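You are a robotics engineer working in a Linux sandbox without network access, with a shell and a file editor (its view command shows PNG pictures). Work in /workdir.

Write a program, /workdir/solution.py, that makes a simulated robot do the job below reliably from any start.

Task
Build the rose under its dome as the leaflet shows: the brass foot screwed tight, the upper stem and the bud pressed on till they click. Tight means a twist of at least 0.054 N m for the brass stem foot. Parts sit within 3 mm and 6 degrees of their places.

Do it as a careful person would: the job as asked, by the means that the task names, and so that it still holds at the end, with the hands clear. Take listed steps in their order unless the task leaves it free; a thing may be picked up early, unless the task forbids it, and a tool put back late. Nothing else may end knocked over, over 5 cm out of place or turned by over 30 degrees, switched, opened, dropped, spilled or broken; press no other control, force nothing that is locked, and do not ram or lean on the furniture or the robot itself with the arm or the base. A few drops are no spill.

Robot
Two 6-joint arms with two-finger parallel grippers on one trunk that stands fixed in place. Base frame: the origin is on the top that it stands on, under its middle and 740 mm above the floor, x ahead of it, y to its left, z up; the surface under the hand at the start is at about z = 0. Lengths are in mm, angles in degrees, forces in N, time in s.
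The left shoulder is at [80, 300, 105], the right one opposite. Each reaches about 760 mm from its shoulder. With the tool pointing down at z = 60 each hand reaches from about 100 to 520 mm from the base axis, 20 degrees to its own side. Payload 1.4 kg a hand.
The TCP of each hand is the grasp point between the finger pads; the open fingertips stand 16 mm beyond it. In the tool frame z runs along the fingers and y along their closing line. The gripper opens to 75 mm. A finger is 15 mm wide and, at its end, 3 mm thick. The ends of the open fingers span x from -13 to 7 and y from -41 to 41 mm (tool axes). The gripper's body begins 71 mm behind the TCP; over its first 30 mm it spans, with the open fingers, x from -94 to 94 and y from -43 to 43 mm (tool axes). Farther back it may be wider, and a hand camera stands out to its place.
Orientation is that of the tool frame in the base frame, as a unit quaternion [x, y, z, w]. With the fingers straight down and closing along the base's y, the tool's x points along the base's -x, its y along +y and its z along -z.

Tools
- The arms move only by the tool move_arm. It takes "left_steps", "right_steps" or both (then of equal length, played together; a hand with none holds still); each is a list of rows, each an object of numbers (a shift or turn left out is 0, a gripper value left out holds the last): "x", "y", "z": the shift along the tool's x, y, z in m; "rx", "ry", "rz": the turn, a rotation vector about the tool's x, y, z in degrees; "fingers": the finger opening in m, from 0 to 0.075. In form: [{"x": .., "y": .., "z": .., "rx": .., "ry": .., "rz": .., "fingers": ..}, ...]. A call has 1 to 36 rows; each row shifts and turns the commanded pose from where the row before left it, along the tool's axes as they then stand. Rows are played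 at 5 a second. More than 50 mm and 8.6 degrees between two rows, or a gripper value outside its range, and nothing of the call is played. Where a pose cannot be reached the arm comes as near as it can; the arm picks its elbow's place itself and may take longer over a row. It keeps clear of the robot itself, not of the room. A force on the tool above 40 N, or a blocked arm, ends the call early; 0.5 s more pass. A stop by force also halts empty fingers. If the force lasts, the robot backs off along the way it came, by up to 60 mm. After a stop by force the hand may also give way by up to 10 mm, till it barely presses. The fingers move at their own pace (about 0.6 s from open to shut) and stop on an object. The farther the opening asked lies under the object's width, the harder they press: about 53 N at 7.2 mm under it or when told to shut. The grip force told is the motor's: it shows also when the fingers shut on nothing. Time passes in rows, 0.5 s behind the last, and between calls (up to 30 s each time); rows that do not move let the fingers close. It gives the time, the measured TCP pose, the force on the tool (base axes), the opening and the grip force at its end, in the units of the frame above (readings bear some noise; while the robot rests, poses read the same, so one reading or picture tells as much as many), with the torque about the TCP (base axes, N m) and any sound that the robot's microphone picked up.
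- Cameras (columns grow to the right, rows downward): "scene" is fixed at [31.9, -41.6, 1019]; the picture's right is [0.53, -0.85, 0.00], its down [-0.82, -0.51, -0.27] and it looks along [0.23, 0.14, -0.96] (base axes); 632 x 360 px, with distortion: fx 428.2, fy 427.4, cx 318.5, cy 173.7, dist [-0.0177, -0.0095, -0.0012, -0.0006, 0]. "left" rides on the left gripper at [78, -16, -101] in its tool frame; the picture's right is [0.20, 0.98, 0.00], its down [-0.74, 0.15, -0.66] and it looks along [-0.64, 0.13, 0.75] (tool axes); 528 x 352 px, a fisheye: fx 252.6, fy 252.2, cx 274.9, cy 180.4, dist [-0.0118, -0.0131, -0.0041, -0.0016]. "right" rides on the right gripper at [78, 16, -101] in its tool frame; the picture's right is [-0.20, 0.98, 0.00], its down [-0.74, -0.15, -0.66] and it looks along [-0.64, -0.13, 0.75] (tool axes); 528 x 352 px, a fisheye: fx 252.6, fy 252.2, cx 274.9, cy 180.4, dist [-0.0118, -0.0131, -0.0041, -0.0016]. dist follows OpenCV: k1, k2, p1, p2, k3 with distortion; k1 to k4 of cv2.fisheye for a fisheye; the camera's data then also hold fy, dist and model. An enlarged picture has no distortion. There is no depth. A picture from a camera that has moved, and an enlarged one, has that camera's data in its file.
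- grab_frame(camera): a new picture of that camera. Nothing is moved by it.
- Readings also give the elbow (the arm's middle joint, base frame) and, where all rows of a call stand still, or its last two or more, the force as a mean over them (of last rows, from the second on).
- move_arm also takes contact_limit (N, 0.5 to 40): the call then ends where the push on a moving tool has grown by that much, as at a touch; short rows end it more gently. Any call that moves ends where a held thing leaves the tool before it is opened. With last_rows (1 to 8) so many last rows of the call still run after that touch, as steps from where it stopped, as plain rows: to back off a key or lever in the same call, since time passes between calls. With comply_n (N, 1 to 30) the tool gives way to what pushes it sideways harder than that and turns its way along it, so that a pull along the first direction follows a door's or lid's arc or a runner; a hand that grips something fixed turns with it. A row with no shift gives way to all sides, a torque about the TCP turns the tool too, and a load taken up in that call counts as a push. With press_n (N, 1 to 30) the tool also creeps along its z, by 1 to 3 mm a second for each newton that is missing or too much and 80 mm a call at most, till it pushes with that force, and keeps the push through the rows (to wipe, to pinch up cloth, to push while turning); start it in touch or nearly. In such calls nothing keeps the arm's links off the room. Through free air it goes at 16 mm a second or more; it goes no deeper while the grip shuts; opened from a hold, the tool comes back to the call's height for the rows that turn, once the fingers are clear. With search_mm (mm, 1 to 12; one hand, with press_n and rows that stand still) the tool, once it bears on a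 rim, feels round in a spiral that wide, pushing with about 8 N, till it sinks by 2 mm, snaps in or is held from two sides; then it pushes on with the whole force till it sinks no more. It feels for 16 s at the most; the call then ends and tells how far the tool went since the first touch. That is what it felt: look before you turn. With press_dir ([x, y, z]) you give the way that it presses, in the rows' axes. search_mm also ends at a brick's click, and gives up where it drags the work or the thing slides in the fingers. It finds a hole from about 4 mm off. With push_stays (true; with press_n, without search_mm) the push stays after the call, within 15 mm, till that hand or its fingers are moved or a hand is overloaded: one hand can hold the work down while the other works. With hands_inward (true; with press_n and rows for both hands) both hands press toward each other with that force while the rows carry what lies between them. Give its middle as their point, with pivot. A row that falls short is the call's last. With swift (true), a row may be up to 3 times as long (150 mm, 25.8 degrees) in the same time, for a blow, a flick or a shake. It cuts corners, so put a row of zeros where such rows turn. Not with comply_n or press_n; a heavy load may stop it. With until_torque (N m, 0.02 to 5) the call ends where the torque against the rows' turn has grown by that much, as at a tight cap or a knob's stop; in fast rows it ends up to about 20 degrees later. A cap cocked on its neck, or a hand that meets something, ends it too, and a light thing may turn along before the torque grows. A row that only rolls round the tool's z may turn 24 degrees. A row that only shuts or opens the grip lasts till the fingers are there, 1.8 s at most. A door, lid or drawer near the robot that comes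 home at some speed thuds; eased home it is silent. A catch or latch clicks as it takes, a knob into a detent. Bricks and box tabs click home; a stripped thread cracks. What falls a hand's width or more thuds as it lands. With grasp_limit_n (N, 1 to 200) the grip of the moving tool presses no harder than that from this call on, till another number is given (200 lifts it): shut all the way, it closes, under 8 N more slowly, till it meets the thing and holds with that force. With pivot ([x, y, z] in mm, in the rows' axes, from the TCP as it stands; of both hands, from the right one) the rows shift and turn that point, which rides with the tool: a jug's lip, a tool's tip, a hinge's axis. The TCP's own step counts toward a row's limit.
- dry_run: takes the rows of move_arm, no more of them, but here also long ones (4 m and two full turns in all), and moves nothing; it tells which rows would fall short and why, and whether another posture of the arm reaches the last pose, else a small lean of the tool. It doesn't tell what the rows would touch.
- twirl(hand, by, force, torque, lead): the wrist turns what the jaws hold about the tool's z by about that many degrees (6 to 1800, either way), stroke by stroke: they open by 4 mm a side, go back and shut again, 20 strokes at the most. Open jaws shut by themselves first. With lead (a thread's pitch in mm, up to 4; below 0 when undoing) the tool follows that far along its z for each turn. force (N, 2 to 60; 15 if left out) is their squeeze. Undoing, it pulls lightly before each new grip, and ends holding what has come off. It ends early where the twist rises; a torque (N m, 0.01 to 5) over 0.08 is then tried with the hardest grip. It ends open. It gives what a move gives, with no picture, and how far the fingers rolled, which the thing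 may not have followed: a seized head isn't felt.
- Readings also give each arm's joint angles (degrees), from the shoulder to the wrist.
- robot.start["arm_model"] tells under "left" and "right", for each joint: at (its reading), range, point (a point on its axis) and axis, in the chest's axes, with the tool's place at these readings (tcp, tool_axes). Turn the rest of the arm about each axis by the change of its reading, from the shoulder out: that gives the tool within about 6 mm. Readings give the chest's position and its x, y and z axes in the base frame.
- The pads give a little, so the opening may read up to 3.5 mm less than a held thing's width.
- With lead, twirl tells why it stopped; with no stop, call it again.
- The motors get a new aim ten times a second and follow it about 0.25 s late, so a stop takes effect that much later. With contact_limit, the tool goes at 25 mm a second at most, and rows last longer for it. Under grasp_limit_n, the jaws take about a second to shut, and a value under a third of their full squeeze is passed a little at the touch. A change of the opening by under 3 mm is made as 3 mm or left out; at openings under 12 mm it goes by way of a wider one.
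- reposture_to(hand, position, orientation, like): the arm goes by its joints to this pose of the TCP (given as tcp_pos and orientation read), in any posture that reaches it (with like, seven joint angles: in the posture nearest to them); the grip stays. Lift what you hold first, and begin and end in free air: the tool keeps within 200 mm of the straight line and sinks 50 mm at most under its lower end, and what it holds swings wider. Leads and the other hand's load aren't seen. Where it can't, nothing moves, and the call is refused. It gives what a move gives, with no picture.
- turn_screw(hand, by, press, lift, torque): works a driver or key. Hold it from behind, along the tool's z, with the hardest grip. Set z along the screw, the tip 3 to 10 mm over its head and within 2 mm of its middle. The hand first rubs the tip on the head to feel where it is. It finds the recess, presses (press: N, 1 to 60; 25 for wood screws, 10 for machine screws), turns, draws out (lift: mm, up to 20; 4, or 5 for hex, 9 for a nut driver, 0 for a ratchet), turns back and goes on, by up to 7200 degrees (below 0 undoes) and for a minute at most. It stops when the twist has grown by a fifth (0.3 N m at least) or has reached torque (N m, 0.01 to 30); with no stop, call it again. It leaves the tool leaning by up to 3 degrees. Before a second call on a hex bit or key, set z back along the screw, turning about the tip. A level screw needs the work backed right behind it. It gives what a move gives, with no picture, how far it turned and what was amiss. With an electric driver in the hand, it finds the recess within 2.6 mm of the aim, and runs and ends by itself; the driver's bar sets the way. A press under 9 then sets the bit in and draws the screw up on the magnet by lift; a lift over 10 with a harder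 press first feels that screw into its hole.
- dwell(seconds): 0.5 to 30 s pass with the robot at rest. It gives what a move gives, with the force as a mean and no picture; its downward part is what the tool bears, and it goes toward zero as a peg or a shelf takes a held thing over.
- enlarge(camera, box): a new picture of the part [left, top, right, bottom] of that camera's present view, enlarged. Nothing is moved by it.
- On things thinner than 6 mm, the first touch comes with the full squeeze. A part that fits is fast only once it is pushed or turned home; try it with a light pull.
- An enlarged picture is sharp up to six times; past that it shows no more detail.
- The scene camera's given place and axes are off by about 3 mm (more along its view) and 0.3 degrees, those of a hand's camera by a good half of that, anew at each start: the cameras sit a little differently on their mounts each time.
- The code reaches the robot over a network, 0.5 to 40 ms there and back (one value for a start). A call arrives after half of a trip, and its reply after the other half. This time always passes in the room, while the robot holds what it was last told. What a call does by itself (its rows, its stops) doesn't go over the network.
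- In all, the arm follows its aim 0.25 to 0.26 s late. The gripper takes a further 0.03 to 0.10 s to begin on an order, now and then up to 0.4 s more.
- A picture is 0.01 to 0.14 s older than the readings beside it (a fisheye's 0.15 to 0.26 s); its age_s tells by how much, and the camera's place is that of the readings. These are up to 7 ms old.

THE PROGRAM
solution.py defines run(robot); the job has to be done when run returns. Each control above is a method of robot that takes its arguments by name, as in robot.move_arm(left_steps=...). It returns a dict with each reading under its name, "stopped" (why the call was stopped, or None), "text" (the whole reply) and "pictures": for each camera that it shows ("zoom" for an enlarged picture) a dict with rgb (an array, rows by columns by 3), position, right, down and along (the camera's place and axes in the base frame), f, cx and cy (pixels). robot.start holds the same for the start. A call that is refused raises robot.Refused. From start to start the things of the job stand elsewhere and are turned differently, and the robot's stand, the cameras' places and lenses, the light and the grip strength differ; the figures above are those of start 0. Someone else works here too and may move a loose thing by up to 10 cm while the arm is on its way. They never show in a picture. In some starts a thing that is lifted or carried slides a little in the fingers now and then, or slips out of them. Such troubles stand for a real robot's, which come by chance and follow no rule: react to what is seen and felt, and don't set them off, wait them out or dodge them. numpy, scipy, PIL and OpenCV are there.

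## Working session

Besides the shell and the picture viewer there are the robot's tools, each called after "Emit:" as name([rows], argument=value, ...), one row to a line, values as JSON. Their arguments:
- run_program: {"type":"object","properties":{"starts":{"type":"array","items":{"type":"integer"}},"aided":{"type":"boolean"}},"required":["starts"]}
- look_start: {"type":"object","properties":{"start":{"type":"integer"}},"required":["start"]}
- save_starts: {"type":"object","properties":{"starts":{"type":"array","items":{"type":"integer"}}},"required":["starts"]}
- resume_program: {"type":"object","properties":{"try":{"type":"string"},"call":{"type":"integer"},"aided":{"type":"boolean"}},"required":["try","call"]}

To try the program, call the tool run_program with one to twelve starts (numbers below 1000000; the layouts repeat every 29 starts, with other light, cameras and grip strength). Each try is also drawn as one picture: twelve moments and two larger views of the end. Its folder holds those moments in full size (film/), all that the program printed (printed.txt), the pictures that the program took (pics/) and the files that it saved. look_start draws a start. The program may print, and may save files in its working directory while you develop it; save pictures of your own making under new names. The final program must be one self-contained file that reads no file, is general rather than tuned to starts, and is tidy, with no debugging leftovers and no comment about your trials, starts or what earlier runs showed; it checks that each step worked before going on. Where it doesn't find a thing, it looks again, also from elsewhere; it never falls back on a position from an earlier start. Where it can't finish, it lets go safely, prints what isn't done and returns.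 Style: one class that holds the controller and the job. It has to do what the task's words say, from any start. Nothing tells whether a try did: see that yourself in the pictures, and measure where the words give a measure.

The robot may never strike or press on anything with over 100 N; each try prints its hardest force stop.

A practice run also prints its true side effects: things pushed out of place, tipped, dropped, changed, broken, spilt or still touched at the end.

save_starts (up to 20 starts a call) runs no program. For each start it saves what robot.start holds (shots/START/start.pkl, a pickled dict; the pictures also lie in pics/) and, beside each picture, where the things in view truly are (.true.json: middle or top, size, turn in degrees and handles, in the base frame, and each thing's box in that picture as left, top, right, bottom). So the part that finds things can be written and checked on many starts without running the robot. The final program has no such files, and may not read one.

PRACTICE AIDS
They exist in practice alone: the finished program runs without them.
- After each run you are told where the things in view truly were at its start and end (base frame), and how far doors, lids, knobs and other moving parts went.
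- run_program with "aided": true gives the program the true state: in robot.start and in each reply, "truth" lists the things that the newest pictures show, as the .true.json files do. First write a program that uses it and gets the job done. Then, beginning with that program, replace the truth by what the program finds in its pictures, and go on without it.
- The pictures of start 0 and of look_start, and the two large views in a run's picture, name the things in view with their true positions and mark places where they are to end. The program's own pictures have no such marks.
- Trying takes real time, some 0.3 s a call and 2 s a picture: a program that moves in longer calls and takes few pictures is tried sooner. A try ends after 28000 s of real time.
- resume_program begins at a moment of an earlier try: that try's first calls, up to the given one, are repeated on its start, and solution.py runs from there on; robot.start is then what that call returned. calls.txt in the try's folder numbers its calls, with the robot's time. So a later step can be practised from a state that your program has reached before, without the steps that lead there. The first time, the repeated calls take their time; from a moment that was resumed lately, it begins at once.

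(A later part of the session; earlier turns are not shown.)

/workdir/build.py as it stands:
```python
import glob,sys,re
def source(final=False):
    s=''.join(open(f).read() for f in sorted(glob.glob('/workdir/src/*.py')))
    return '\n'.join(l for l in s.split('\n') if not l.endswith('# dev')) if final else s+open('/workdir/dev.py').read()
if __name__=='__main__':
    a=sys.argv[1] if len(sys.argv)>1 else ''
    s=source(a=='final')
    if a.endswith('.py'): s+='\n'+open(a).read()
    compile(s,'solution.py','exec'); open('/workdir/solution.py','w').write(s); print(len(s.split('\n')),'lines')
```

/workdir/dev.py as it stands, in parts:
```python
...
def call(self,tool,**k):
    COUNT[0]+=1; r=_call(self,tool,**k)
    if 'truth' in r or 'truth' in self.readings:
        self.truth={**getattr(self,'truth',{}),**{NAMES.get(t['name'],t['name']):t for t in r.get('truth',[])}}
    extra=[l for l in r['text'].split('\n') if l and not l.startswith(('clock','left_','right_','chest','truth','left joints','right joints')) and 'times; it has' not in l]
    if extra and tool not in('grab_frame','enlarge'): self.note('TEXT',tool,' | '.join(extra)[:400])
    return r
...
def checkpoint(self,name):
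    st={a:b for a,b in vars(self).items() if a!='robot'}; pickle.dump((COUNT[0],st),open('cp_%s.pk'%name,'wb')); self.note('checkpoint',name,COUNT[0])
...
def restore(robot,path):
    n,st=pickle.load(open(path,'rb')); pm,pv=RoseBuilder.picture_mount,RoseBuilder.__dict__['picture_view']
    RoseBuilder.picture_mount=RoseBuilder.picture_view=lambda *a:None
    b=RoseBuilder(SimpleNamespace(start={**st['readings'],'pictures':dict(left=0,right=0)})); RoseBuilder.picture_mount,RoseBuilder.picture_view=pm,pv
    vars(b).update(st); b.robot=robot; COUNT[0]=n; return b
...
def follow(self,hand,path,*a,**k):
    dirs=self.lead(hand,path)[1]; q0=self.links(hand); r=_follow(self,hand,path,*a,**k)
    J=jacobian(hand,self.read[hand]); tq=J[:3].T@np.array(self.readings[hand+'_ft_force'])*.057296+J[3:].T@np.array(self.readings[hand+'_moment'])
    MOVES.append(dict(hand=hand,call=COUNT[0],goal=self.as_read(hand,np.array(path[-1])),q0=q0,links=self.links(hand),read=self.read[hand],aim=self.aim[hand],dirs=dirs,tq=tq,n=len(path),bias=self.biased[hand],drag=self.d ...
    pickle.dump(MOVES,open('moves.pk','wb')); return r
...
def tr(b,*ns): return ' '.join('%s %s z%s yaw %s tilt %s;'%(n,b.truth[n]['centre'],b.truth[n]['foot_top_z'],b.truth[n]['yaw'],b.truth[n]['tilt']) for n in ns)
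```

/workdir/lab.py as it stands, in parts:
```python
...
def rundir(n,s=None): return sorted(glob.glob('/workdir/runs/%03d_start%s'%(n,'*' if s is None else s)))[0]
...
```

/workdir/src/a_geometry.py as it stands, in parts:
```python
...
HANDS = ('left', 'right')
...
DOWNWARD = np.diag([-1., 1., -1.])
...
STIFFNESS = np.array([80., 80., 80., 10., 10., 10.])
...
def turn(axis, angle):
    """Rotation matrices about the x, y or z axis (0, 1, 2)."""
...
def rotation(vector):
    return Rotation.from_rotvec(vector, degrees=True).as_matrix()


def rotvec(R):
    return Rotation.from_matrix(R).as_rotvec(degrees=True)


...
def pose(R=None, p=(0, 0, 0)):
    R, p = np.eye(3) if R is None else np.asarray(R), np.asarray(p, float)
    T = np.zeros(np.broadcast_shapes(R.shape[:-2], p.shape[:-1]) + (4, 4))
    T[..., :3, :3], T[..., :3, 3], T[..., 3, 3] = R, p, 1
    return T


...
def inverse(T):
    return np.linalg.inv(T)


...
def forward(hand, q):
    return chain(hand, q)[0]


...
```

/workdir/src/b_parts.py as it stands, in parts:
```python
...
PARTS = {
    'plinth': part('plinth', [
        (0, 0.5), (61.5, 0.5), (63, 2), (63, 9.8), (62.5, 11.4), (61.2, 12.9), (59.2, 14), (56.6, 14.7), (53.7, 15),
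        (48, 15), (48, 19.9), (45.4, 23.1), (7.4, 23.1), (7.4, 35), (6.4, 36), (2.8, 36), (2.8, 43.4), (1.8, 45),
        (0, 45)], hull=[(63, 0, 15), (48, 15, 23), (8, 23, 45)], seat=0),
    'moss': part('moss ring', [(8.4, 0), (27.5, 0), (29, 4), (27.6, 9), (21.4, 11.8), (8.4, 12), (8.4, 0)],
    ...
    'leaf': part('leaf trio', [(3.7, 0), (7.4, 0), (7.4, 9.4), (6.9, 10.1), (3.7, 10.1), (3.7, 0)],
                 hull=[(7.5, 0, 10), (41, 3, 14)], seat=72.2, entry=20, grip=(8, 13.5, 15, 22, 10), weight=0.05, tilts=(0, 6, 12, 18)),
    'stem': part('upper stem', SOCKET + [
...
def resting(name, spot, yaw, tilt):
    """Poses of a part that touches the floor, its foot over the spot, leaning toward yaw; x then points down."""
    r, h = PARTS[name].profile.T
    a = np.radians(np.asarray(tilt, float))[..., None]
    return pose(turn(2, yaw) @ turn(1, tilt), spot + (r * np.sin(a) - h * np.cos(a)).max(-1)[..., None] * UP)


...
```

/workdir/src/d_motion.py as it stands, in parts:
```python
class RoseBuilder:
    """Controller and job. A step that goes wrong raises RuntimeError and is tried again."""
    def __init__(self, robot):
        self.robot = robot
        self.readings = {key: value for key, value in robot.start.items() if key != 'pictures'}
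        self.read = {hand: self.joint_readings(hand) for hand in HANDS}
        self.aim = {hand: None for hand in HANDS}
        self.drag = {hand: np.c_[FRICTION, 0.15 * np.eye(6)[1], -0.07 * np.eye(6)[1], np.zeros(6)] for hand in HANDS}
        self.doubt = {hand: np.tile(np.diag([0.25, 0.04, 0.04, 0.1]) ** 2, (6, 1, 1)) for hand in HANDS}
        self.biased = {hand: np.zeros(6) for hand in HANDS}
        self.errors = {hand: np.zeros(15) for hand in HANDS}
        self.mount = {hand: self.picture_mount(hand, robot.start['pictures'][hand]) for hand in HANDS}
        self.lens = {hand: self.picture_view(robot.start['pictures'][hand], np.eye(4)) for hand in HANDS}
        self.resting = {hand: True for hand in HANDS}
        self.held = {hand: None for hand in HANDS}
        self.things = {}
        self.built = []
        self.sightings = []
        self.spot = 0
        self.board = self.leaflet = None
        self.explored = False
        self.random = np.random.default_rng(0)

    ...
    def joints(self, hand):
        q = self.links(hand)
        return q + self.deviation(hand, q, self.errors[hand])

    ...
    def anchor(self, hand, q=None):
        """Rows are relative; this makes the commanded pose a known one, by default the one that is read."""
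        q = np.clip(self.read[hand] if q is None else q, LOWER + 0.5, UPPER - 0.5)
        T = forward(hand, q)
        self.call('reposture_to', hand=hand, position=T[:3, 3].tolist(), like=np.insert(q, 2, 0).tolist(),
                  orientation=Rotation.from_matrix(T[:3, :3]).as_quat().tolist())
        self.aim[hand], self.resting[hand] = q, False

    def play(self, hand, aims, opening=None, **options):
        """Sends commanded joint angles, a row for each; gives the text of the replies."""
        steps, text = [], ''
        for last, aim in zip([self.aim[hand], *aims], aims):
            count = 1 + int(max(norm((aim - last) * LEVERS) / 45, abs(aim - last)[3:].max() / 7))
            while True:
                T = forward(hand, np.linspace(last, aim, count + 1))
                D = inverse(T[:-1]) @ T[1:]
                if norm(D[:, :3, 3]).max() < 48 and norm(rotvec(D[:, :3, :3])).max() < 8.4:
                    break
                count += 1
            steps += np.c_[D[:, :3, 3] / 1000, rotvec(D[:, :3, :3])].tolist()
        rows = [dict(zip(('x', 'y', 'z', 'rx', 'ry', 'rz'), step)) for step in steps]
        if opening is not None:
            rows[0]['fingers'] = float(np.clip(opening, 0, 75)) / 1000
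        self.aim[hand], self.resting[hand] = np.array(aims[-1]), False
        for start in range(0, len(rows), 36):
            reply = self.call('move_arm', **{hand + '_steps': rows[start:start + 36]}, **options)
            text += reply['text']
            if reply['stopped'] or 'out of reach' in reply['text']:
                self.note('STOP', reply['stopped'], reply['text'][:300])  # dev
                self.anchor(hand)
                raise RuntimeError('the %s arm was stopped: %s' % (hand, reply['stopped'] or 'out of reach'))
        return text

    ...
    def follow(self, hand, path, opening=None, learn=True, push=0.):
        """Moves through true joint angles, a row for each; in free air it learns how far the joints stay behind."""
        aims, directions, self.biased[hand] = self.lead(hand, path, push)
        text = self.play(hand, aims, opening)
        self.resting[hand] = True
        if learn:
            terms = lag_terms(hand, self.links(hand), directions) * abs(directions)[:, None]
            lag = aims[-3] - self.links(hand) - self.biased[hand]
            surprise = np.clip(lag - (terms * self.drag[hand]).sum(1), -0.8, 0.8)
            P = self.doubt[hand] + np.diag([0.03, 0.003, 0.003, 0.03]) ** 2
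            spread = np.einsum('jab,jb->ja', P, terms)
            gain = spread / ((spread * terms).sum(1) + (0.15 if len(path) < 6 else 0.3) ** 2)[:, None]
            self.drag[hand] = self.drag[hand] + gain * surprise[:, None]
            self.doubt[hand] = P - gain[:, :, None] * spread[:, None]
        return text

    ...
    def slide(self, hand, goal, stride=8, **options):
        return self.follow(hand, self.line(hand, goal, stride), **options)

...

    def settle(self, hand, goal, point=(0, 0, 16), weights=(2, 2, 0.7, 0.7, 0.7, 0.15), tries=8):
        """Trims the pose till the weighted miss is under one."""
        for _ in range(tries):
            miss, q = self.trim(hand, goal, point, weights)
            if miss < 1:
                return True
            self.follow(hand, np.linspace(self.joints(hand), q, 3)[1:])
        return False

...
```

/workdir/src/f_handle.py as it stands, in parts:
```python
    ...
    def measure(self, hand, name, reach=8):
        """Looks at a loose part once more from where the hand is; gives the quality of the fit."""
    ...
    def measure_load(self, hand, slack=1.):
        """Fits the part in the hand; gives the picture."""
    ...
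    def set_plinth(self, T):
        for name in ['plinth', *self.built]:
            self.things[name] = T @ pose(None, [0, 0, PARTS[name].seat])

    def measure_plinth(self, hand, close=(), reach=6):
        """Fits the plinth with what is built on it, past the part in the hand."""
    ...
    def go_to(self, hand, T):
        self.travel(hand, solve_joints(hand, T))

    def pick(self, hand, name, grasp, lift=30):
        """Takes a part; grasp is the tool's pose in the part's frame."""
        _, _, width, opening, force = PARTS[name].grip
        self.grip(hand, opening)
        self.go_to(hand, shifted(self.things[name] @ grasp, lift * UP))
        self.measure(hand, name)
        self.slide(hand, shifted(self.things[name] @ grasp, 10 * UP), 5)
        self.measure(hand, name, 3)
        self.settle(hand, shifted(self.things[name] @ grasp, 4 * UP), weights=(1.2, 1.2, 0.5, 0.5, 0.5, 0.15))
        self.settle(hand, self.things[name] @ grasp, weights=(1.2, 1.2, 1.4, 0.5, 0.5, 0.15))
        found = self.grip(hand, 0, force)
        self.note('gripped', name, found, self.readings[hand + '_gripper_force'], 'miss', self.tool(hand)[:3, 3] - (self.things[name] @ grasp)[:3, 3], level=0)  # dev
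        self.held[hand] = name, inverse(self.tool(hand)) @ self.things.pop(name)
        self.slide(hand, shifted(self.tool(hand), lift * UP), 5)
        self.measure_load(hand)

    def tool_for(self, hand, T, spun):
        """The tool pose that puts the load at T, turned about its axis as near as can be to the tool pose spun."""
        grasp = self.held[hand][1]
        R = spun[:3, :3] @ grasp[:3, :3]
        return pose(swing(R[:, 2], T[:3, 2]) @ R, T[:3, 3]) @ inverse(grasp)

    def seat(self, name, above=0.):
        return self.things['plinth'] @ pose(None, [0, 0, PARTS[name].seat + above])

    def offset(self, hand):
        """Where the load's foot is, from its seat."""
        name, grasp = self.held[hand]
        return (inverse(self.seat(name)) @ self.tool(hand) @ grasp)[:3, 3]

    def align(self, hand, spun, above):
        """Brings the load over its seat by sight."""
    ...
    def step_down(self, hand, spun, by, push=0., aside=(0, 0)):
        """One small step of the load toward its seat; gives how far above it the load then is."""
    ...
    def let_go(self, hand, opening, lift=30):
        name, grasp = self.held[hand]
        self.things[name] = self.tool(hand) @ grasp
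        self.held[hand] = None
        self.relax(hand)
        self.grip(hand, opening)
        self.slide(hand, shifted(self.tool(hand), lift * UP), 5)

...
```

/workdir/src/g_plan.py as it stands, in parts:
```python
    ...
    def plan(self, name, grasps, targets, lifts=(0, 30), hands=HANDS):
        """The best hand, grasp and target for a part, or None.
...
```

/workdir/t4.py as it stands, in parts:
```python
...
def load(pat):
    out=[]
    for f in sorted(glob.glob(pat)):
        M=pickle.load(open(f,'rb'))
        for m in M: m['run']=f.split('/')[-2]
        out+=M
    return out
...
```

```bash
cd /workdir; cat > t5.py <<'E'
exec(open('/workdir/lab.py').read())
for r in sys.argv[1:]:
    M=pickle.load(open(rundir(int(r))+'/moves.pk','rb')); print(r)
    for m in M[::max(1,len(M)//9)]:
        lag=m['aim']-m['read']; print(m['call'],'lag',lag,'tq/k',np.degrees(m['tq']/STIFFNESS),'sum',lag+np.degrees(m['tq']/STIFFNESS),'q',m['read'].round())
E
python t5.py 20 21 22 24 26 27
```

```text
20
84 lag [ 0.26  0.35  0.79 -0.79 -0.47 -0.54] tq/k [-0.17 -0.43 -0.59 -0.49  0.77  0.14] sum [ 0.09 -0.08  0.2  -1.28  0.29 -0.4 ] q [ 34.   8. 111.  61.  86.   1.]
92 lag [-0.23 -0.66 -0.93  0.73 -0.55  0.17] tq/k [ 0.1   0.52  0.85  1.47  0.43 -0.2 ] sum [-0.13 -0.15 -0.08  2.21 -0.11 -0.03] q [ 32.   7. 112.  61.  85.  -1.]
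100 lag [ 0.14  0.54 -0.76  0.82  0.37 -0.4 ] tq/k [0.01 0.48 1.08 5.71 0.08 0.06] sum [ 0.15  1.02  0.32  6.54  0.45 -0.34] q [43. 32. 74. 77. 86.  1.]
107 lag [ 0.05  0.5  -0.61  0.63  0.28  0.51] tq/k [ 0.02  0.27  0.72  3.91 -0.23 -0.38] sum [0.07 0.77 0.11 4.54 0.05 0.14] q [43. 32. 74. 78. 86.  1.]
112 lag [ 0.07  0.46 -0.48  0.54  0.37 -0.58] tq/k [ 0.07  0.3   0.52  2.17 -0.31  0.51] sum [ 0.14  0.76  0.05  2.71  0.05 -0.07] q [43. 32. 74. 78. 86.  1.]
119 lag [ 0.02  0.43 -0.4   0.61  0.28  0.24] tq/k [-0.01 -0.12 -0.25 -1.34  0.04 -0.39] sum [ 0.    0.31 -0.65 -0.73  0.33 -0.14] q [44. 32. 74. 78. 86.  1.]
124 lag [-0.03  0.8  -0.33  0.76  0.25 -0.22] tq/k [0.   0.05 0.76 5.63 0.08 0.14] sum [-0.03  0.85  0.43  6.39  0.34 -0.08] q [44. 32. 74. 78. 86. -1.]
131 lag [-0.06  0.76 -0.26 -0.79  0.27 -0.57] tq/k [ 0.1   0.35  0.64  3.25 -0.62  0.17] sum [ 0.03  1.12  0.38  2.46 -0.35 -0.39] q [44. 32. 74. 78. 86. -0.]
136 lag [-0.05  0.63 -0.2  -0.82 -0.73  0.27] tq/k [ 0.    0.27  0.91  5.91  0.5  -0.25] sum [-0.05  0.9   0.72  5.08 -0.24  0.02] q [44. 33. 74. 78. 85. -2.]
141 lag [-0.09  0.81  0.23 -0.63 -0.63 -0.73] tq/k [-0.15  0.3   0.74  4.28  0.64  0.32] sum [-0.24  1.11  0.97  3.66  0.01 -0.41] q [44. 31. 80. 71. 85. -3.]
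148 lag [-0.23 -0.21  0.58  0.45  0.44  0.23] tq/k [ 0.22 -0.27 -0.86 -3.98 -1.63  0.5 ] sum [-0.02 -0.48 -0.27 -3.53 -1.19  0.73] q [ -1. -27.  95.  82.  86.   3.]
21
151 lag [ 0.07  0.43 -0.1   0.31 -0.49 -0.46] tq/k [-0.06  0.22  0.38  2.19  0.42  0.72] sum [ 0.02  0.66  0.28  2.5  -0.07  0.27] q [ 60.  40.  63.  71.  76. -57.]
157 lag [-0.32 -1.56  0.5   0.66 -0.7  -0.74] tq/k [-0.13  0.19 -0.48 -5.23  0.55 -0.62] sum [-0.45 -1.37  0.01 -4.56 -0.15 -1.36] q [ 59.  40.  69.  65.  75. -57.]
161 lag [-0.28 -1.44  0.76 -0.73 -0.68 -0.52] tq/k [  0.05  -1.    -1.84 -10.25  -0.02  -1.4 ] sum [ -0.23  -2.44  -1.09 -10.98  -0.7   -1.92] q [ 59.  40.  70.  64.  75. -58.]
165 lag [ 0.18 -1.33  0.98 -1.01  0.64  0.3 ] tq/k [-0.25 -0.66 -1.23 -7.03  0.41 -1.39] sum [-0.06 -1.99 -0.26 -8.05  1.05 -1.09] q [ 59.  40.  70.  64.  75. -58.]
172 lag [-0.32  0.7   0.11 -0.88 -0.53  0.28] tq/k [-0.03  0.26  0.65  4.11  0.26 -0.16] sum [-0.35  0.96  0.76  3.23 -0.27  0.12] q [26. 33. 81. 54. 85.  1.]
181 lag [-0.3   0.77  0.54 -1.07  0.47 -0.57] tq/k [ 0.09 -0.51 -0.32 -0.51 -0.68  0.23] sum [-0.22  0.27  0.22 -1.58 -0.21 -0.34] q [ 26.   9. 124.   4.  84.   1.]
186 lag [-0.34 -0.78  0.36 -1.05 -0.52  0.36] tq/k [ 0.15  0.09 -0.48 -2.54 -0.31 -0.34] sum [-0.18 -0.7  -0.12 -3.59 -0.83  0.03] q [ 26.  10. 125.   3.  84.   1.]
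190 lag [-0.21 -0.62  0.27  0.55 -0.31 -0.58] tq/k [ 0.14 -0.03 -0.7  -3.91 -0.15  0.24] sum [-0.07 -0.65 -0.43 -3.36 -0.47 -0.33] q [ 26.  10. 125.   2.  83.   1.]
198 lag [-0.31  1.07 -0.07 -0.78 -0.86 -0.59] tq/k [ 0.17 -0.09 -0.05  0.47 -0.68  0.59] sum [-0.14  0.99 -0.12 -0.32 -1.54 -0.  ] q [-30.  21. 120.  39.  44.  95.]
22
207 lag [ 0.07  0.92 -0.72  0.12  0.3  -0.5 ] tq/k [-0.04  0.67  1.34  6.34 -0.05  0.17] sum [ 0.03  1.6   0.62  6.47  0.25 -0.33] q [-4. 30. 82. 69. 86. -0.]
211 lag [-0.33 -0.62  0.25 -0.66  0.32 -0.26] tq/k [ 0.27 -0.09 -0.9  -6.5  -1.19  0.21] sum [-0.06 -0.71 -0.65 -7.16 -0.87 -0.06] q [-5. 30. 88. 62. 86. -1.]
214 lag [-0.32 -0.93 -0.86  0.63  0.32  0.31] tq/k [ 0.08  0.32 -0.18 -3.44 -0.4  -0.21] sum [-0.24 -0.61 -1.04 -2.81 -0.08  0.1 ] q [-5. 29. 83. 68. 86. -1.]
219 lag [ 0.07  0.8   0.23 -0.52 -0.47 -0.6 ] tq/k [ 0.05 -0.09  0.21  2.36  0.16 -0.16] sum [ 0.11  0.71  0.45  1.84 -0.31 -0.76] q [38. 26. 84. 71. 85. 41.]
221 lag [ 0.    0.83  0.15  0.66  0.44 -1.05] tq/k [-0.15 -0.17 -0.23 -1.03  0.01  0.36] sum [-0.15  0.67 -0.08 -0.38  0.45 -0.69] q [39. 26. 84. 71. 86. 42.]
223 lag [-0.01  0.77  0.19  0.57 -0.54 -0.75] tq/k [-0.21  0.05  0.46  2.86  1.13 -0.19] sum [-0.22  0.82  0.64  3.43  0.59 -0.94] q [39. 26. 84. 71. 85. 41.]
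225 lag [-0.04 -0.92  0.19  0.59 -0.73 -0.81] tq/k [ 0.01 -0.12 -0.92 -6.42 -0.49  1.1 ] sum [-0.03 -1.05 -0.73 -5.83 -1.22  0.28] q [39. 26. 84. 71. 85. 41.]
231 lag [ 0.06  0.94  0.09 -0.66 -0.78 -0.79] tq/k [-0.27 -0.25 -0.23  0.07  0.59  0.14] sum [-0.22  0.69 -0.15 -0.58 -0.19 -0.65] q [39. 26. 84. 71. 86. 40.]
233 lag [-0.34 -0.55  0.14 -0.52 -0.76  0.39] tq/k [ 0.04 -0.06 -0.3  -1.86 -0.14  0.08] sum [-0.3  -0.61 -0.16 -2.38 -0.9   0.47] q [38. 25. 86. 69. 85. 43.]
235 lag [-0.31  1.33  0.09 -0.5  -0.76  0.5 ] tq/k [ 0.24  0.    0.7   5.36 -0.03 -0.91] sum [-0.07  1.33  0.79  4.85 -0.79 -0.41] q [38. 25. 86. 69. 85. 43.]
237 lag [-0.29  1.34  0.07 -0.51 -0.71  0.51] tq/k [ 0.06 -0.15  0.43  3.88  0.45 -0.88] sum [-0.23  1.19  0.5   3.37 -0.27 -0.37] q [38. 25. 86. 69. 85. 43.]
239 lag [-0.29  1.3   0.06 -0.61 -0.63  0.76] tq/k [-0.07 -0.26  0.61  5.72  0.79 -1.4 ] sum [-0.35  1.04  0.67  5.12  0.16 -0.64] q [38. 25. 86. 69. 85. 43.]
24
243 lag [-0.53 -0.29  1.07 -0.48 -0.79 -1.1 ] tq/k [ 0.05 -0.91 -1.53 -6.2   1.05 -0.77] sum [-0.48 -1.19 -0.46 -6.67  0.26 -1.87] q [  50.   15.  100.   65.   86. -105.]
251 lag [-0.51  1.18  0.32 -0.84  0.54 -0.04] tq/k [-0.09 -0.3  -0.23  0.15 -0.16 -0.23] sum [-0.6   0.89  0.09 -0.69  0.38 -0.27] q [ 36.  15. 100.  65.  86. 113.]
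261 lag [-0.09  1.29  0.1  -0.82  0.81 -0.04] tq/k [-0.45 -0.27 -0.22  0.1   1.23 -0.07] sum [-0.54  1.02 -0.12 -0.72  2.04 -0.11] q [ 36.  15. 100.  65.  85. 112.]
264 lag [-0.45  1.25  0.08 -0.83  0.72 -0.96] tq/k [ 0.05  0.1   0.33  1.82 -0.4   0.13] sum [-0.4   1.35  0.41  1.    0.31 -0.84] q [ 36.  15. 100.  65.  86. 111.]
274 lag [-0.08  1.3   0.03 -0.7   0.8  -0.18] tq/k [-0.29 -0.14  0.1   1.61  0.76 -0.12] sum [-0.37  1.16  0.13  0.91  1.56 -0.31] q [ 36.  15. 100.  65.  85. 112.]
279 lag [-0.54  0.13  0.56 -0.16 -1.1  -1.16] tq/k [-0.02 -0.83 -1.88 -8.59  0.71 -1.13] sum [-0.56 -0.7  -1.32 -8.75 -0.39 -2.29] q [  50.   15.  101.   64.   85. -105.]
289 lag [-0.64  0.09  0.63 -0.22 -0.44 -1.34] tq/k [ 0.35 -0.62 -1.29 -5.83 -0.57 -0.99] sum [-0.29 -0.54 -0.66 -6.05 -1.01 -2.33] q [  50.   15.  100.   64.   86. -105.]
297 lag [-0.13  1.5  -0.35 -0.48  0.72  0.14] tq/k [-0.18 -0.13 -0.24 -0.67  0.19  0.15] sum [-0.31  1.37 -0.59 -1.16  0.91  0.29] q [ 36.  15. 101.  65.  86. 112.]
307 lag [-0.02  1.53 -0.45 -0.23  0.77 -0.12] tq/k [-0.29 -0.18  0.07  1.66  0.49 -0.24] sum [-0.31  1.35 -0.37  1.43  1.26 -0.37] q [ 36.  15. 101.  64.  85. 112.]
317 lag [-0.    1.48 -0.31 -0.29  0.9  -0.03] tq/k [-0.56 -0.42 -0.68 -2.44  0.99  0.45] sum [-0.56  1.06 -0.99 -2.72  1.89  0.43] q [ 36.  15. 100.  64.  85. 110.]
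26
322 lag [ 0.12 -0.   -1.74  1.    0.48  0.09] tq/k [-0.14  0.72  0.54 -0.29  1.66 -0.07] sum [-0.02  0.72 -1.2   0.71  2.14  0.02] q [ 36.  14.  89.  77.  85. 110.]
326 lag [ 0.41  1.76 -0.39 -0.92  0.86  0.35] tq/k [-0.07 -0.11  0.03  2.22  0.63 -0.72] sum [ 0.34  1.64 -0.36  1.3   1.49 -0.37] q [ -6. -13. 134.  55.  90.  44.]
329 lag [ 0.36  1.4  -0.3  -0.96  1.07  0.23] tq/k [-0.12 -0.13 -0.27 -0.01  0.46 -0.11] sum [ 0.24  1.27 -0.57 -0.97  1.52  0.12] q [ -6. -12. 135.  53.  90.  44.]
331 lag [ 0.24  2.44 -0.3  -1.44  0.83 -0.79] tq/k [-0.23 -0.49  0.11  6.59  0.91 -1.01] sum [ 0.    1.95 -0.2   5.15  1.75 -1.8 ] q [ -5. -12. 135.  53.  90.  44.]
333 lag [ 0.23  2.6  -0.19 -1.73  0.83 -0.67] tq/k [-0.19 -0.86 -0.31  7.15  0.76 -1.03] sum [ 0.03  1.74 -0.5   5.42  1.6  -1.7 ] q [ -5. -11. 135.  53.  90.  44.]
335 lag [ 0.28  1.07  0.06 -2.18  0.91  0.21] tq/k [-0.11 -0.51 -0.88 -0.63  0.23 -0.22] sum [ 0.17  0.57 -0.82 -2.81  1.15 -0.01] q [ -5. -12. 135.  53.  90.  44.]
337 lag [ 0.23  2.91  0.41 -2.2   0.93 -0.35] tq/k [-0.19 -1.22 -1.23  4.15  0.01 -0.42] sum [ 0.04  1.69 -0.82  1.95  0.94 -0.77] q [ -5. -11. 135.  53.  90.  44.]
340 lag [ 0.16  0.62 -1.56  0.    0.92 -0.33] tq/k [-0.08  0.28  0.39 -0.12  0.96 -0.53] sum [ 0.08  0.9  -1.18 -0.11  1.88 -0.86] q [ -5. -12. 132.  57.  90.  44.]
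350 lag [ 0.41  1.19 -0.35 -0.52  0.96  0.31] tq/k [-0.16 -0.08 -0.12  0.17  1.3  -0.61] sum [ 0.25  1.11 -0.47 -0.35  2.26 -0.29] q [ -5. -10. 133.  56.  90.  44.]
354 lag [ 0.46  1.31 -0.29 -0.76  1.09  0.09] tq/k [-0.2  -0.12 -0.22 -0.09  1.1  -0.38] sum [ 0.26  1.2  -0.51 -0.85  2.19 -0.3 ] q [ -5. -11. 132.  56.  90.  44.]
27
343 lag [ 0.38  1.31 -2.16  0.92  1.93  0.28] tq/k [ 0.15  0.28  0.93  5.64  0.31 -1.3 ] sum [ 0.53  1.6  -1.22  6.56  2.23 -1.02] q [39. 20. 79. 82. 90. 88.]
348 lag [ 0.41 -0.05 -1.25  1.14  0.75  0.13] tq/k [-0.24 -0.09 -0.69 -4.95  0.61  0.42] sum [ 0.17 -0.14 -1.94 -3.81  1.36  0.55] q [38. 18. 82. 80. 89. 89.]
351 lag [ 0.37 -0.12 -1.25  1.04  2.06 -0.85] tq/k [-0.12  0.33  0.42  1.12  0.82 -0.26] sum [ 0.25  0.21 -0.83  2.15  2.88 -1.11] q [38. 18. 82. 80. 90. 87.]
356 lag [ 0.29  1.03 -1.28  1.04  1.83  0.43] tq/k [ 0.3   0.24  0.63  3.12 -0.47 -1.01] sum [ 0.59  1.27 -0.65  4.16  1.35 -0.58] q [38. 20. 82. 80. 90. 90.]
359 lag [ 0.33 -0.13 -1.88  0.83  1.79  0.09] tq/k [ 0.01  0.34  0.12 -1.18  0.21 -0.31] sum [ 0.34  0.21 -1.77 -0.34  2.   -0.22] q [38. 19. 81. 81. 90. 89.]
362 lag [ 0.42 -0.39 -1.74  0.77  2.05 -0.7 ] tq/k [-0.09  0.29 -0.04 -2.21  0.34  0.48] sum [ 0.33 -0.1  -1.79 -1.44  2.39 -0.22] q [38. 19. 81. 81. 90. 88.]
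367 lag [ 0.39  1.43 -1.76  0.87  2.16 -0.71] tq/k [-0.14  0.31  0.97  5.83  0.84 -0.66] sum [ 0.25  1.74 -0.8   6.7   3.01 -1.37] q [38. 19. 81. 81. 91. 91.]
372 lag [ 0.43  1.33 -1.66  0.18  0.9  -0.78] tq/k [-0.05  0.01  0.27  2.32  0.5  -0.09] sum [ 0.38  1.34 -1.39  2.5   1.4  -0.88] q [39. 20. 81. 78. 91. 88.]
375 lag [ 0.39  1.46 -1.62  1.12  0.79  0.41] tq/k [-0.08 -0.05  0.38  3.05  0.98 -0.95] sum [ 0.31  1.41 -1.25  4.17  1.77 -0.55] q [39. 20. 81. 80. 91. 86.]
378 lag [ 0.3   1.3  -0.62  0.42  0.89 -0.87] tq/k [-0.16 -0.78 -0.77 -1.23 -0.25  0.39] sum [ 0.14  0.52 -1.38 -0.81  0.64 -0.48] q [39. 20. 83. 78. 91. 88.]
381 lag [ 0.37  1.39 -0.84  1.5   0.8  -1.08] tq/k [-0.13 -0.37 -0.53 -1.73  0.34  0.66] sum [ 0.24  1.02 -1.37 -0.23  1.14 -0.42] q [39. 20. 85. 76. 91. 87.]
388 lag [ 0.29  1.26 -1.93  0.94  1.01 -0.39] tq/k [ 0.15  0.73  1.79  9.87  1.21 -1.76] sum [ 0.44  1.99 -0.14 10.81  2.22 -2.15] q [39. 21. 78. 80. 90. 86.]
```

```bash
cd /workdir; cat > x10.py <<'E'
def center(b,h):
    """mean of rest positions after moving all joints + and -"""
    a=b.aim[h].copy(); out=[]
    for s in (1,-1):
        b.play(h,list(np.linspace(a,a-3*s,5)[1:])+list(np.linspace(a-3*s,a,12))+[a]*2); out.append(a-b.read[h])
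    print('centre',np.mean(out,0),'half',(out[0]-out[1])/2)
def run(robot):
    b=restore(robot,'/workdir/runs/027_start9/cp_leaf.pk'); h='left'
    try:
        b.slide(h,pose(turn(1,-20)@DOWNWARD,[300,200,220]),20,learn=False); a=b.aim[h].copy(); print(a)
        center(b,h); b.anchor(h,a); center(b,h)
        for k in range(3):
            b.play(h,list(np.linspace(a,a+[0,0,0,0,0,100],18))+list(np.linspace(a+[0,0,0,0,0,100],a,18)))
        center(b,h); b.anchor(h,a)
        for k in range(3):
            b.play(h,list(np.linspace(a,a+[20,-10,-10,-10,20,40],18))+list(np.linspace(a+[20,-10,-10,-10,20,40],a,18)))
        center(b,h); b.anchor(h,a)
        p=b.readings[h+'_tcp_pos']
        for k in range(8): b.call('move_arm',left_steps=[dict(y=0.00004)]*36)
        print(p,b.readings[h+'_tcp_pos'])
    except Exception: traceback.print_exc(file=sys.stdout)
E
python build.py x10.py; grep checkpoint runs/027_start9/dev.log
```

```text
1317 lines
374   938 checkpoint leafover 374
389   967 checkpoint leaf 389
```

Emit:
resume_program(try="027_start9", call=389)

```text
start 9: the program ran to its end; ended at 993 s after 8 calls; force stops 0; side effects: none; picture: runs/028_start9/film.png
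truly, at the start (base frame, mm): round plinth middle [310.0, 50.0, 32.0], turned -90.0 degrees; moss ring middle [269.0, 157.0, 15.0], turned -178.0 degrees; leaf trio middle [240.0, 292.0, 16.0], turned -165.0 degrees; petal cup middle [416.0, 207.0, 23.0], turned 75.0 degrees; clear dome middle [412.0, -85.0, 100.0], turned -90.0 degrees; brass stem foot middle [292.0, -71.0, 16.0], turned 132.0 degrees; upper stem middle [234.0, -138.0, 17.0], turned -164.0 degrees; inner bud middle [334.0, 282.0, 29.0], turned -89.0 degrees; rose dome board middle [340.0, 50.0, 9.0], turned -90.0 degrees; rose dome leaflet middle [607.0, 55.0, 133.0], turned -91.0 degrees; kraft stock box middle [688.0, 404.0, 23.0], turned -88.0 degrees; kraft stock box middle [688.0, 496.0, 23.0], turned -94.0 degrees; kraft stock box middle [688.0, 588.0, 23.0], turned -87.0 degrees
truly, at the end (base frame, mm): round plinth middle [308.0, 52.0, 32.0], turned -91.0 degrees; moss ring middle [307.0, 52.0, 38.0], turned 169.0 degrees; leaf trio middle [237.0, 290.0, 16.0], turned -157.0 degrees; petal cup middle [416.0, 207.0, 23.0], turned 75.0 degrees; clear dome middle [412.0, -85.0, 100.0], turned -90.0 degrees; brass stem foot middle [308.0, 52.0, 73.0], turned 101.0 degrees; upper stem middle [234.0, -138.0, 17.0], turned -164.0 degrees; inner bud middle [334.0, 282.0, 29.0], turned -89.0 degrees; rose dome board middle [340.0, 50.0, 9.0], turned -90.0 degrees; rose dome leaflet middle [607.0, 55.0, 133.0], turned -91.0 degrees
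[22.65 -6.54 87.87 81.25 94.81 25.24]
centre [ 0.51  0.33 -1.35  0.12  1.21 -0.17] half [0.47 1.14 0.77 1.37 0.99 0.7 ]
centre [-0.08  0.11 -0.47  0.16 -0.08 -0.06] half [0.6  1.05 0.95 1.38 0.99 0.91]
Traceback (most recent call last):
  File "solution.py", line 1308, in run
    b.play(h,list(np.linspace(a,a+[0,0,0,0,0,100],18))+list(np.linspace(a+[0,0,0,0,0,100],a,18)))
    ~~~~~~^^^^^^^^^^^^^^^^^^^^^^^^^^^^^^^^^^^^^^^^^^^^^^^^^^^^^^^^^^^^^^^^^^^^^^^^^^^^^^^^^^^^^^^
  File "solution.py", line 752, in play
    raise RuntimeError('the %s arm was stopped: %s' % (hand, reply['stopped'] or 'out of reach'))
RuntimeError: the left arm was stopped: out of reach
```

```bash
cd /workdir; sed -i 's/0,0,0,0,0,100/0,0,0,0,0,-100/g' x10.py; python build.py x10.py
```

```text
1317 lines
```

Emit:
resume_program(try="027_start9", call=389)

```text
start 9: the program ran to its end; ended at 1114 s after 26 calls; force stops 0; side effects: none; picture: runs/029_start9/film.png
truly, at the start (base frame, mm): round plinth middle [310.0, 50.0, 32.0], turned -90.0 degrees; moss ring middle [269.0, 157.0, 15.0], turned -178.0 degrees; leaf trio middle [240.0, 292.0, 16.0], turned -165.0 degrees; petal cup middle [416.0, 207.0, 23.0], turned 75.0 degrees; clear dome middle [412.0, -85.0, 100.0], turned -90.0 degrees; brass stem foot middle [292.0, -71.0, 16.0], turned 132.0 degrees; upper stem middle [234.0, -138.0, 17.0], turned -164.0 degrees; inner bud middle [334.0, 282.0, 29.0], turned -89.0 degrees; rose dome board middle [340.0, 50.0, 9.0], turned -90.0 degrees; rose dome leaflet middle [607.0, 55.0, 133.0], turned -91.0 degrees; kraft stock box middle [688.0, 404.0, 23.0], turned -88.0 degrees; kraft stock box middle [688.0, 496.0, 23.0], turned -94.0 degrees; kraft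 stock box middle [688.0, 588.0, 23.0], turned -87.0 degrees
truly, at the end (base frame, mm): round plinth middle [308.0, 52.0, 32.0], turned -91.0 degrees; moss ring middle [307.0, 52.0, 38.0], turned 169.0 degrees; leaf trio middle [237.0, 290.0, 16.0], turned -157.0 degrees; petal cup middle [416.0, 207.0, 23.0], turned 75.0 degrees; clear dome middle [412.0, -85.0, 100.0], turned -90.0 degrees; brass stem foot middle [308.0, 52.0, 73.0], turned 101.0 degrees; upper stem middle [234.0, -138.0, 17.0], turned -164.0 degrees; inner bud middle [334.0, 282.0, 29.0], turned -89.0 degrees; rose dome board middle [340.0, 50.0, 9.0], turned -90.0 degrees; rose dome leaflet middle [607.0, 55.0, 133.0], turned -91.0 degrees
[22.65 -6.54 87.87 81.25 94.81 25.24]
centre [ 0.67  0.27 -1.3   0.06  1.48 -0.11] half [0.45 1.17 0.78 1.4  0.94 0.75]
centre [-0.16 -0.06 -0.42  0.03 -0.05 -0.06] half [0.57 1.07 0.81 1.39 0.95 0.89]
centre [ 0.34  0.47 -0.86  0.15  0.22  0.35] half [0.39 1.1  0.97 1.41 0.81 0.8 ]
centre [-0.12  0.04 -0.1  -0.08 -0.07 -0.05] half [0.56 0.95 1.13 1.28 0.98 0.81]
[289.5, 198.6, 211.3] [292.8, 198.7, 216.7]
```

```bash
cd /workdir; cat > x10.py <<'E'
def run(robot):
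    b=restore(robot,'/workdir/runs/027_start9/cp_leaf.pk'); h='left'
    try:
        b.slide(h,pose(turn(1,-20)@DOWNWARD,[300,200,220]),20,learn=False); a=b.aim[h].copy()
        for key,val,n in (('y',.00014,5),('y',.00006,5),('y',.00004,5),('rz',.14,3),('rz',.04,5),('rz',.014,8),('rz',.004,16)):
            b.anchor(h,a); b.call('move_arm',left_steps=[{key:.002 if key=='y' else 1}]*6+[{}]*2); T=forward(h,b.read[h])
            for k in range(n): r=b.call('move_arm',left_steps=[{key:val}]*36)
            D=inverse(T)@forward(h,b.read[h]); print(key,val,'expected',val*36*n,D[:3,3],rotvec(D[:3,:3]))
    except Exception: traceback.print_exc(file=sys.stdout)
E
python build.py x10.py
```

```text
1305 lines
```

Emit:
resume_program(try="027_start9", call=389)

```text
start 9: the program ran to its end; ended at 1354 s after 62 calls; force stops 0; side effects: none; picture: runs/030_start9/film.png
truly, at the start (base frame, mm): round plinth middle [310.0, 50.0, 32.0], turned -90.0 degrees; moss ring middle [269.0, 157.0, 15.0], turned -178.0 degrees; leaf trio middle [240.0, 292.0, 16.0], turned -165.0 degrees; petal cup middle [416.0, 207.0, 23.0], turned 75.0 degrees; clear dome middle [412.0, -85.0, 100.0], turned -90.0 degrees; brass stem foot middle [292.0, -71.0, 16.0], turned 132.0 degrees; upper stem middle [234.0, -138.0, 17.0], turned -164.0 degrees; inner bud middle [334.0, 282.0, 29.0], turned -89.0 degrees; rose dome board middle [340.0, 50.0, 9.0], turned -90.0 degrees; rose dome leaflet middle [607.0, 55.0, 133.0], turned -91.0 degrees; kraft stock box middle [688.0, 404.0, 23.0], turned -88.0 degrees; kraft stock box middle [688.0, 496.0, 23.0], turned -94.0 degrees; kraft stock box middle [688.0, 588.0, 23.0], turned -87.0 degrees
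truly, at the end (base frame, mm): round plinth middle [308.0, 52.0, 32.0], turned -91.0 degrees; moss ring middle [307.0, 52.0, 38.0], turned 169.0 degrees; leaf trio middle [237.0, 290.0, 16.0], turned -157.0 degrees; petal cup middle [416.0, 207.0, 23.0], turned 75.0 degrees; clear dome middle [412.0, -85.0, 100.0], turned -90.0 degrees; brass stem foot middle [308.0, 52.0, 73.0], turned 101.0 degrees; upper stem middle [234.0, -138.0, 17.0], turned -164.0 degrees; inner bud middle [334.0, 282.0, 29.0], turned -89.0 degrees; rose dome board middle [340.0, 50.0, 9.0], turned -90.0 degrees; rose dome leaflet middle [607.0, 55.0, 133.0], turned -91.0 degrees
y 0.00014 expected 0.025199999999999997 [-1.1  21.3  -0.73] [-0.56 -0.01  0.  ]
y 6e-05 expected 0.0108 [-4.46 18.89 -1.04] [-0.85 -0.49 -0.08]
y 4e-05 expected 0.007200000000000001 [-0.83  1.6  -0.75] [-0.04 -0.15 -0.27]
rz 0.14 expected 15.120000000000003 [-2.88 -0.06 -0.72] [-0.07 -0.41 15.09]
rz 0.04 expected 7.199999999999999 [ 0.86  0.25 -1.32] [ 0.36 -0.13  6.98]
rz 0.014 expected 4.032 [ 0.46 -0.1  -0.49] [0.13 0.02 2.73]
rz 0.004 expected 2.3040000000000003 [ 0.66  0.36 -0.46] [-0.04  0.14  0.38]
```

```bash
cd /workdir
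python - <<'E'
import re
p='/workdir/src/d_motion.py'; s=open(p).read()
s=s.replace("""        self.aim = {hand: None for hand in HANDS}
""","""        self.aim = {hand: None for hand in HANDS}
        self.commanded = {hand: None for hand in HANDS}
""")
s=s.replace("""        T = forward(hand, q)
        self.call('reposture_to', hand=hand, position=T[:3, 3].tolist(), like=np.insert(q, 2, 0).tolist(),
                  orientation=Rotation.from_matrix(T[:3, :3]).as_quat().tolist())
        self.aim[hand], self.resting[hand] = q, False
""","""        T = forward(hand, q)
        position, orientation = T[:3, 3].round(1), Rotation.from_matrix(T[:3, :3]).as_quat().round(3)
        self.call('reposture_to', hand=hand, position=position.tolist(), orientation=orientation.tolist(),
                  like=np.insert(q, 2, 0).tolist())
        self.commanded[hand] = pose(Rotation.from_quat(orientation).as_matrix(), position)
        self.aim[hand], self.resting[hand] = q, False

    def row_to(self, hand, T):
        \"\"\"The next row. The robot rounds its rows, so each makes up for the rounding of those before.\"\"\"
        step = inverse(self.commanded[hand]) @ T
        shift, turning = step[:3, 3].round(1), rotvec(step[:3, :3]).round(2)
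        self.commanded[hand] = self.commanded[hand] @ pose(rotation(turning), shift)
        return dict(zip(('x', 'y', 'z', 'rx', 'ry', 'rz'), np.r_[shift / 1000, turning].tolist()))
""")
s=s.replace("""        steps, text = [], ''
""","""        rows, text = [], ''
""")
s=s.replace("""            steps += np.c_[D[:, :3, 3] / 1000, rotvec(D[:, :3, :3])].tolist()
        rows = [dict(zip(('x', 'y', 'z', 'rx', 'ry', 'rz'), step)) for step in steps]
""","""            rows += [self.row_to(hand, goal) for goal in T[1:]]
""")
s=s.replace("np.diag([0.03, 0.003, 0.003, 0.03]) ** 2","np.diag([0.02, 0.002, 0.002, 0.01]) ** 2")
s=s.replace("0.15 if len(path) < 6 else 0.3","0.2 if len(path) < 6 else 0.35")
s=s.replace("surprise = np.clip(lag - (terms * self.drag[hand]).sum(1), -0.8, 0.8)","surprise = np.clip(lag - (terms * self.drag[hand]).sum(1), -0.6, 0.6)")
s=s.replace("def settle(self, hand, goal, point=(0, 0, 16), weights=(2, 2, 0.7, 0.7, 0.7, 0.15), tries=8):","def settle(self, hand, goal, point=(0, 0, 16), weights=(2, 2, 0.7, 0.7, 0.7, 0.15), tries=8, learn=True):")
s=s.replace("self.follow(hand, np.linspace(self.joints(hand), q, 3)[1:])","self.follow(hand, np.linspace(self.joints(hand), q, 3)[1:], learn=learn)")
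open(p,'w').write(s)
p='/workdir/src/f_handle.py'; s=open(p).read()
s=s.replace("self.settle(hand, self.things[name] @ grasp, weights=(1.2, 1.2, 1.4, 0.5, 0.5, 0.15))","self.settle(hand, self.things[name] @ grasp, weights=(1.2, 1.2, 1.2, 0.5, 0.5, 0.15), tries=4, learn=False)")
open(p,'w').write(s)
p='/workdir/src/b_parts.py'; s=open(p).read()
s=s.replace("grip=(8, 13.5, 15, 22, 10), weight=0.05, tilts=(0, 6, 12, 18))","grip=(8.5, 13.5, 15, 21, 15), weight=0.05, tilts=(0, 6, 12))")
open(p,'w').write(s)
E
cat >> dev.py <<'E'
def fresh(b):
    n=RoseBuilder.picture_mount,RoseBuilder.__dict__['picture_view']; RoseBuilder.picture_mount=RoseBuilder.picture_view=lambda *a:None
    c=RoseBuilder(SimpleNamespace(start={**b.readings,'pictures':dict(left=0,right=0)})); RoseBuilder.picture_mount,RoseBuilder.picture_view=n
    b.drag,b.doubt=c.drag,c.doubt
    for h in HANDS: b.anchor(h)
def warm(b,h,n=8):
    for k in range(n): b.follow(h,np.linspace(b.joints(h),b.joints(h)+(-1)**k*np.array([1,-1,-1,1,1,1.]),3)[1:])
    print(b.drag[h].T)
E
cat > x9.py <<'E'
def lower(b,h,spun):
        z=b.offset(h)[2]; st=0
        for k in range(26):
            a=np.radians(137.5*st); aside=(st>1)*min(.3*st,1.2)*np.array([np.cos(a),np.sin(a)])
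            last,z=z,b.step_down(h,spun,min(2.5,z+1),push=min(st,2),aside=aside)
            if z<.8: break
            st=0 if last-z>.7 else st+1
def run(robot):
    b=restore(robot,'/workdir/runs/024_start9/cp_s6.pk'); n='foot'; h='left'
    try:
        fresh(b); b.let_go(h,30,60); warm(b,h)
        b.built.append(n); b.set_plinth(b.things['plinth'])
        n='leaf'; b.things[n]=pose(turn(2,76),[249,300,9])
        spins=np.arange(0,360,10); grasps=[(t,90+60*np.arange(6),.3*t) for t in PARTS[n].tilts]
        p=b.plan(n,grasps,(b.seat(n)@pose(turn(2,spins)),np.zeros(len(spins))),(0,34)); h=p.hand
        b.pick(h,n,p.grasp); b.go_to(h,b.tool_for(h,b.seat(n,34),p.tool)); b.align(h,p.tool,25); b.checkpoint('leafover')
        lower(b,h,p.tool)
        b.measure_plinth(h,[b.measure_load(h,.5)]); print(b.offset(h),tr(b,n,'plinth'))
        b.let_go(h,24,30); b.measure(h,n,3); print((inverse(b.seat(n))@b.things[n])[:3,3],tr(b,n,'plinth')); b.built.append(n); b.checkpoint('leaf')
    except Exception: traceback.print_exc(file=sys.stdout)
E
python build.py x9.py
```

```text
1333 lines
```

Emit:
resume_program(try="024_start9", call=319, aided=true)

```text
start 9: the program ran to its end; ended at 930 s after 52 calls; force stops 1, the hardest at 40 N; side effects: none; picture: runs/031_start9/film.png
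truly, at the start (base frame, mm): round plinth middle [310.0, 50.0, 32.0], turned -90.0 degrees; moss ring middle [269.0, 157.0, 15.0], turned -178.0 degrees; leaf trio middle [240.0, 292.0, 16.0], turned -165.0 degrees; petal cup middle [416.0, 207.0, 23.0], turned 75.0 degrees; clear dome middle [412.0, -85.0, 100.0], turned -90.0 degrees; brass stem foot middle [292.0, -71.0, 16.0], turned 132.0 degrees; upper stem middle [234.0, -138.0, 17.0], turned -164.0 degrees; inner bud middle [334.0, 282.0, 29.0], turned -89.0 degrees; rose dome board middle [340.0, 50.0, 9.0], turned -90.0 degrees; rose dome leaflet middle [607.0, 55.0, 133.0], turned -91.0 degrees; kraft stock box middle [688.0, 404.0, 23.0], turned -88.0 degrees; kraft stock box middle [688.0, 496.0, 23.0], turned -94.0 degrees; kraft stock box middle [688.0, 588.0, 23.0], turned -87.0 degrees
truly, at the end (base frame, mm): round plinth middle [311.0, 49.0, 32.0], turned -91.0 degrees; moss ring middle [310.0, 50.0, 38.0], turned 169.0 degrees; leaf trio middle [307.0, 56.0, 88.0], turned 114.0 degrees; petal cup middle [416.0, 207.0, 23.0], turned 75.0 degrees; clear dome middle [412.0, -85.0, 100.0], turned -90.0 degrees; brass stem foot middle [311.0, 49.0, 73.0], turned 101.0 degrees; upper stem middle [234.0, -138.0, 17.0], turned -164.0 degrees; inner bud middle [334.0, 282.0, 29.0], turned -89.0 degrees; rose dome board middle [340.0, 50.0, 9.0], turned -90.0 degrees; rose dome leaflet middle [607.0, 55.0, 133.0], turned -91.0 degrees
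[[ 0.69  0.55  1.02  1.21  1.03  0.78]
 [ 0.    0.14 -0.   -0.    0.    0.  ]
 [ 0.   -0.04 -0.03 -0.    0.    0.  ]
 [ 0.04  0.03 -0.04  0.01  0.01  0.02]]
332   851 plan leaf ('left', np.float64(11.3), 'tilt 6 pick 25.5 place 16.6 pen 0.0', array([312.25,  52.45,  81.36]), array([0.  , 0.01, 1.  ]))
345   879 gripped leaf 13.70 10.50 miss [-0.08 -0.29  1.17]
351   893 offset leaf [-2.26 -1.18 33.88] 0.88
354   896 offset leaf [ 0.19 -0.46 24.39] 0.16
355   899   down leaf push 0 [-0.19 -0.27 22.03] ft [4.6, -4.4, 3.1] w 13.70
356   901   down leaf push 0 [-0.3  -0.09 18.9 ] ft [-0.6, 1.4, 0.9] w 13.70
357   904   down leaf push 0 [-0.26  0.17 16.13] ft [4.4, -3.6, 2.5] w 13.70
358   906   down leaf push 0 [-0.3   0.23 15.26] ft [5.2, -4.2, 1.0] w 13.70
359   909   down leaf push 0 [-0.9   0.84 12.84] ft [-0.6, 0.1, 0.6] w 13.70
360   911   down leaf push 0 [-0.71 -0.91 10.62] ft [-0.4, 0.0, 1.6] w 13.70
361   914   down leaf push 0 [-0.48  0.63  8.88] ft [3.2, -4.3, 1.8] w 13.70
362   916   down leaf push 0 [-0.75  0.83  4.23] ft [-0.8, 0.7, 1.2] w 13.70
363   919   down leaf push 0 [-0.43  0.59  3.53] ft [1.1, -1.9, 1.9] w 13.70
364   922   down leaf push 1 [-0.39  0.56  2.17] ft [-0.2, 0.0, 2.3] w 13.70
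365   924   down leaf push 0 [-0.56  0.42  0.91] ft [1.4, -2.2, 3.9] w 13.70
366   927   down leaf push 0 [-0.64  0.56  0.63] ft [-1.5, 0.5, 3.7] w 13.70
[0.24 0.48 0.55] leaf [308.0, 57.0, 88.0] z[81.0, 96.0] yaw 112.0 tilt 0; plinth [311.0, 49.0, 32.0] z[9.0, 54.0] yaw -91.0 tilt 0;
Traceback (most recent call last):
  File "solution.py", line 1331, in run
    b.let_go(h,24,30); b.measure(h,n,3); print((inverse(b.seat(n))@b.things[n])[:3,3],tr(b,n,'plinth')); b.built.append(n); b.checkpoint('leaf')
    ~~~~~~~~^^^^^^^^^
  File "solution.py", line 1151, in let_go
    self.grip(hand, opening)
    ~~~~~~~~~^^^^^^^^^^^^^^^
  File "solution.py", line 870, in grip
    self.play(hand, [self.aim[hand]] * 3, opening, grasp_limit_n=force)
    ~~~~~~~~~^^^^^^^^^^^^^^^^^^^^^^^^^^^^^^^^^^^^^^^^^^^^^^^^^^^^^^^^^^
  File "solution.py", line 761, in play
    raise RuntimeError('the %s arm was stopped: %s' % (hand, reply['stopped'] or 'out of reach'))
RuntimeError: the left arm was stopped: stopped in row 1 (left hand): the force on the tool passed its limit at 40 N (the readings are from after the stop); the commanded pose is now the measured one
```

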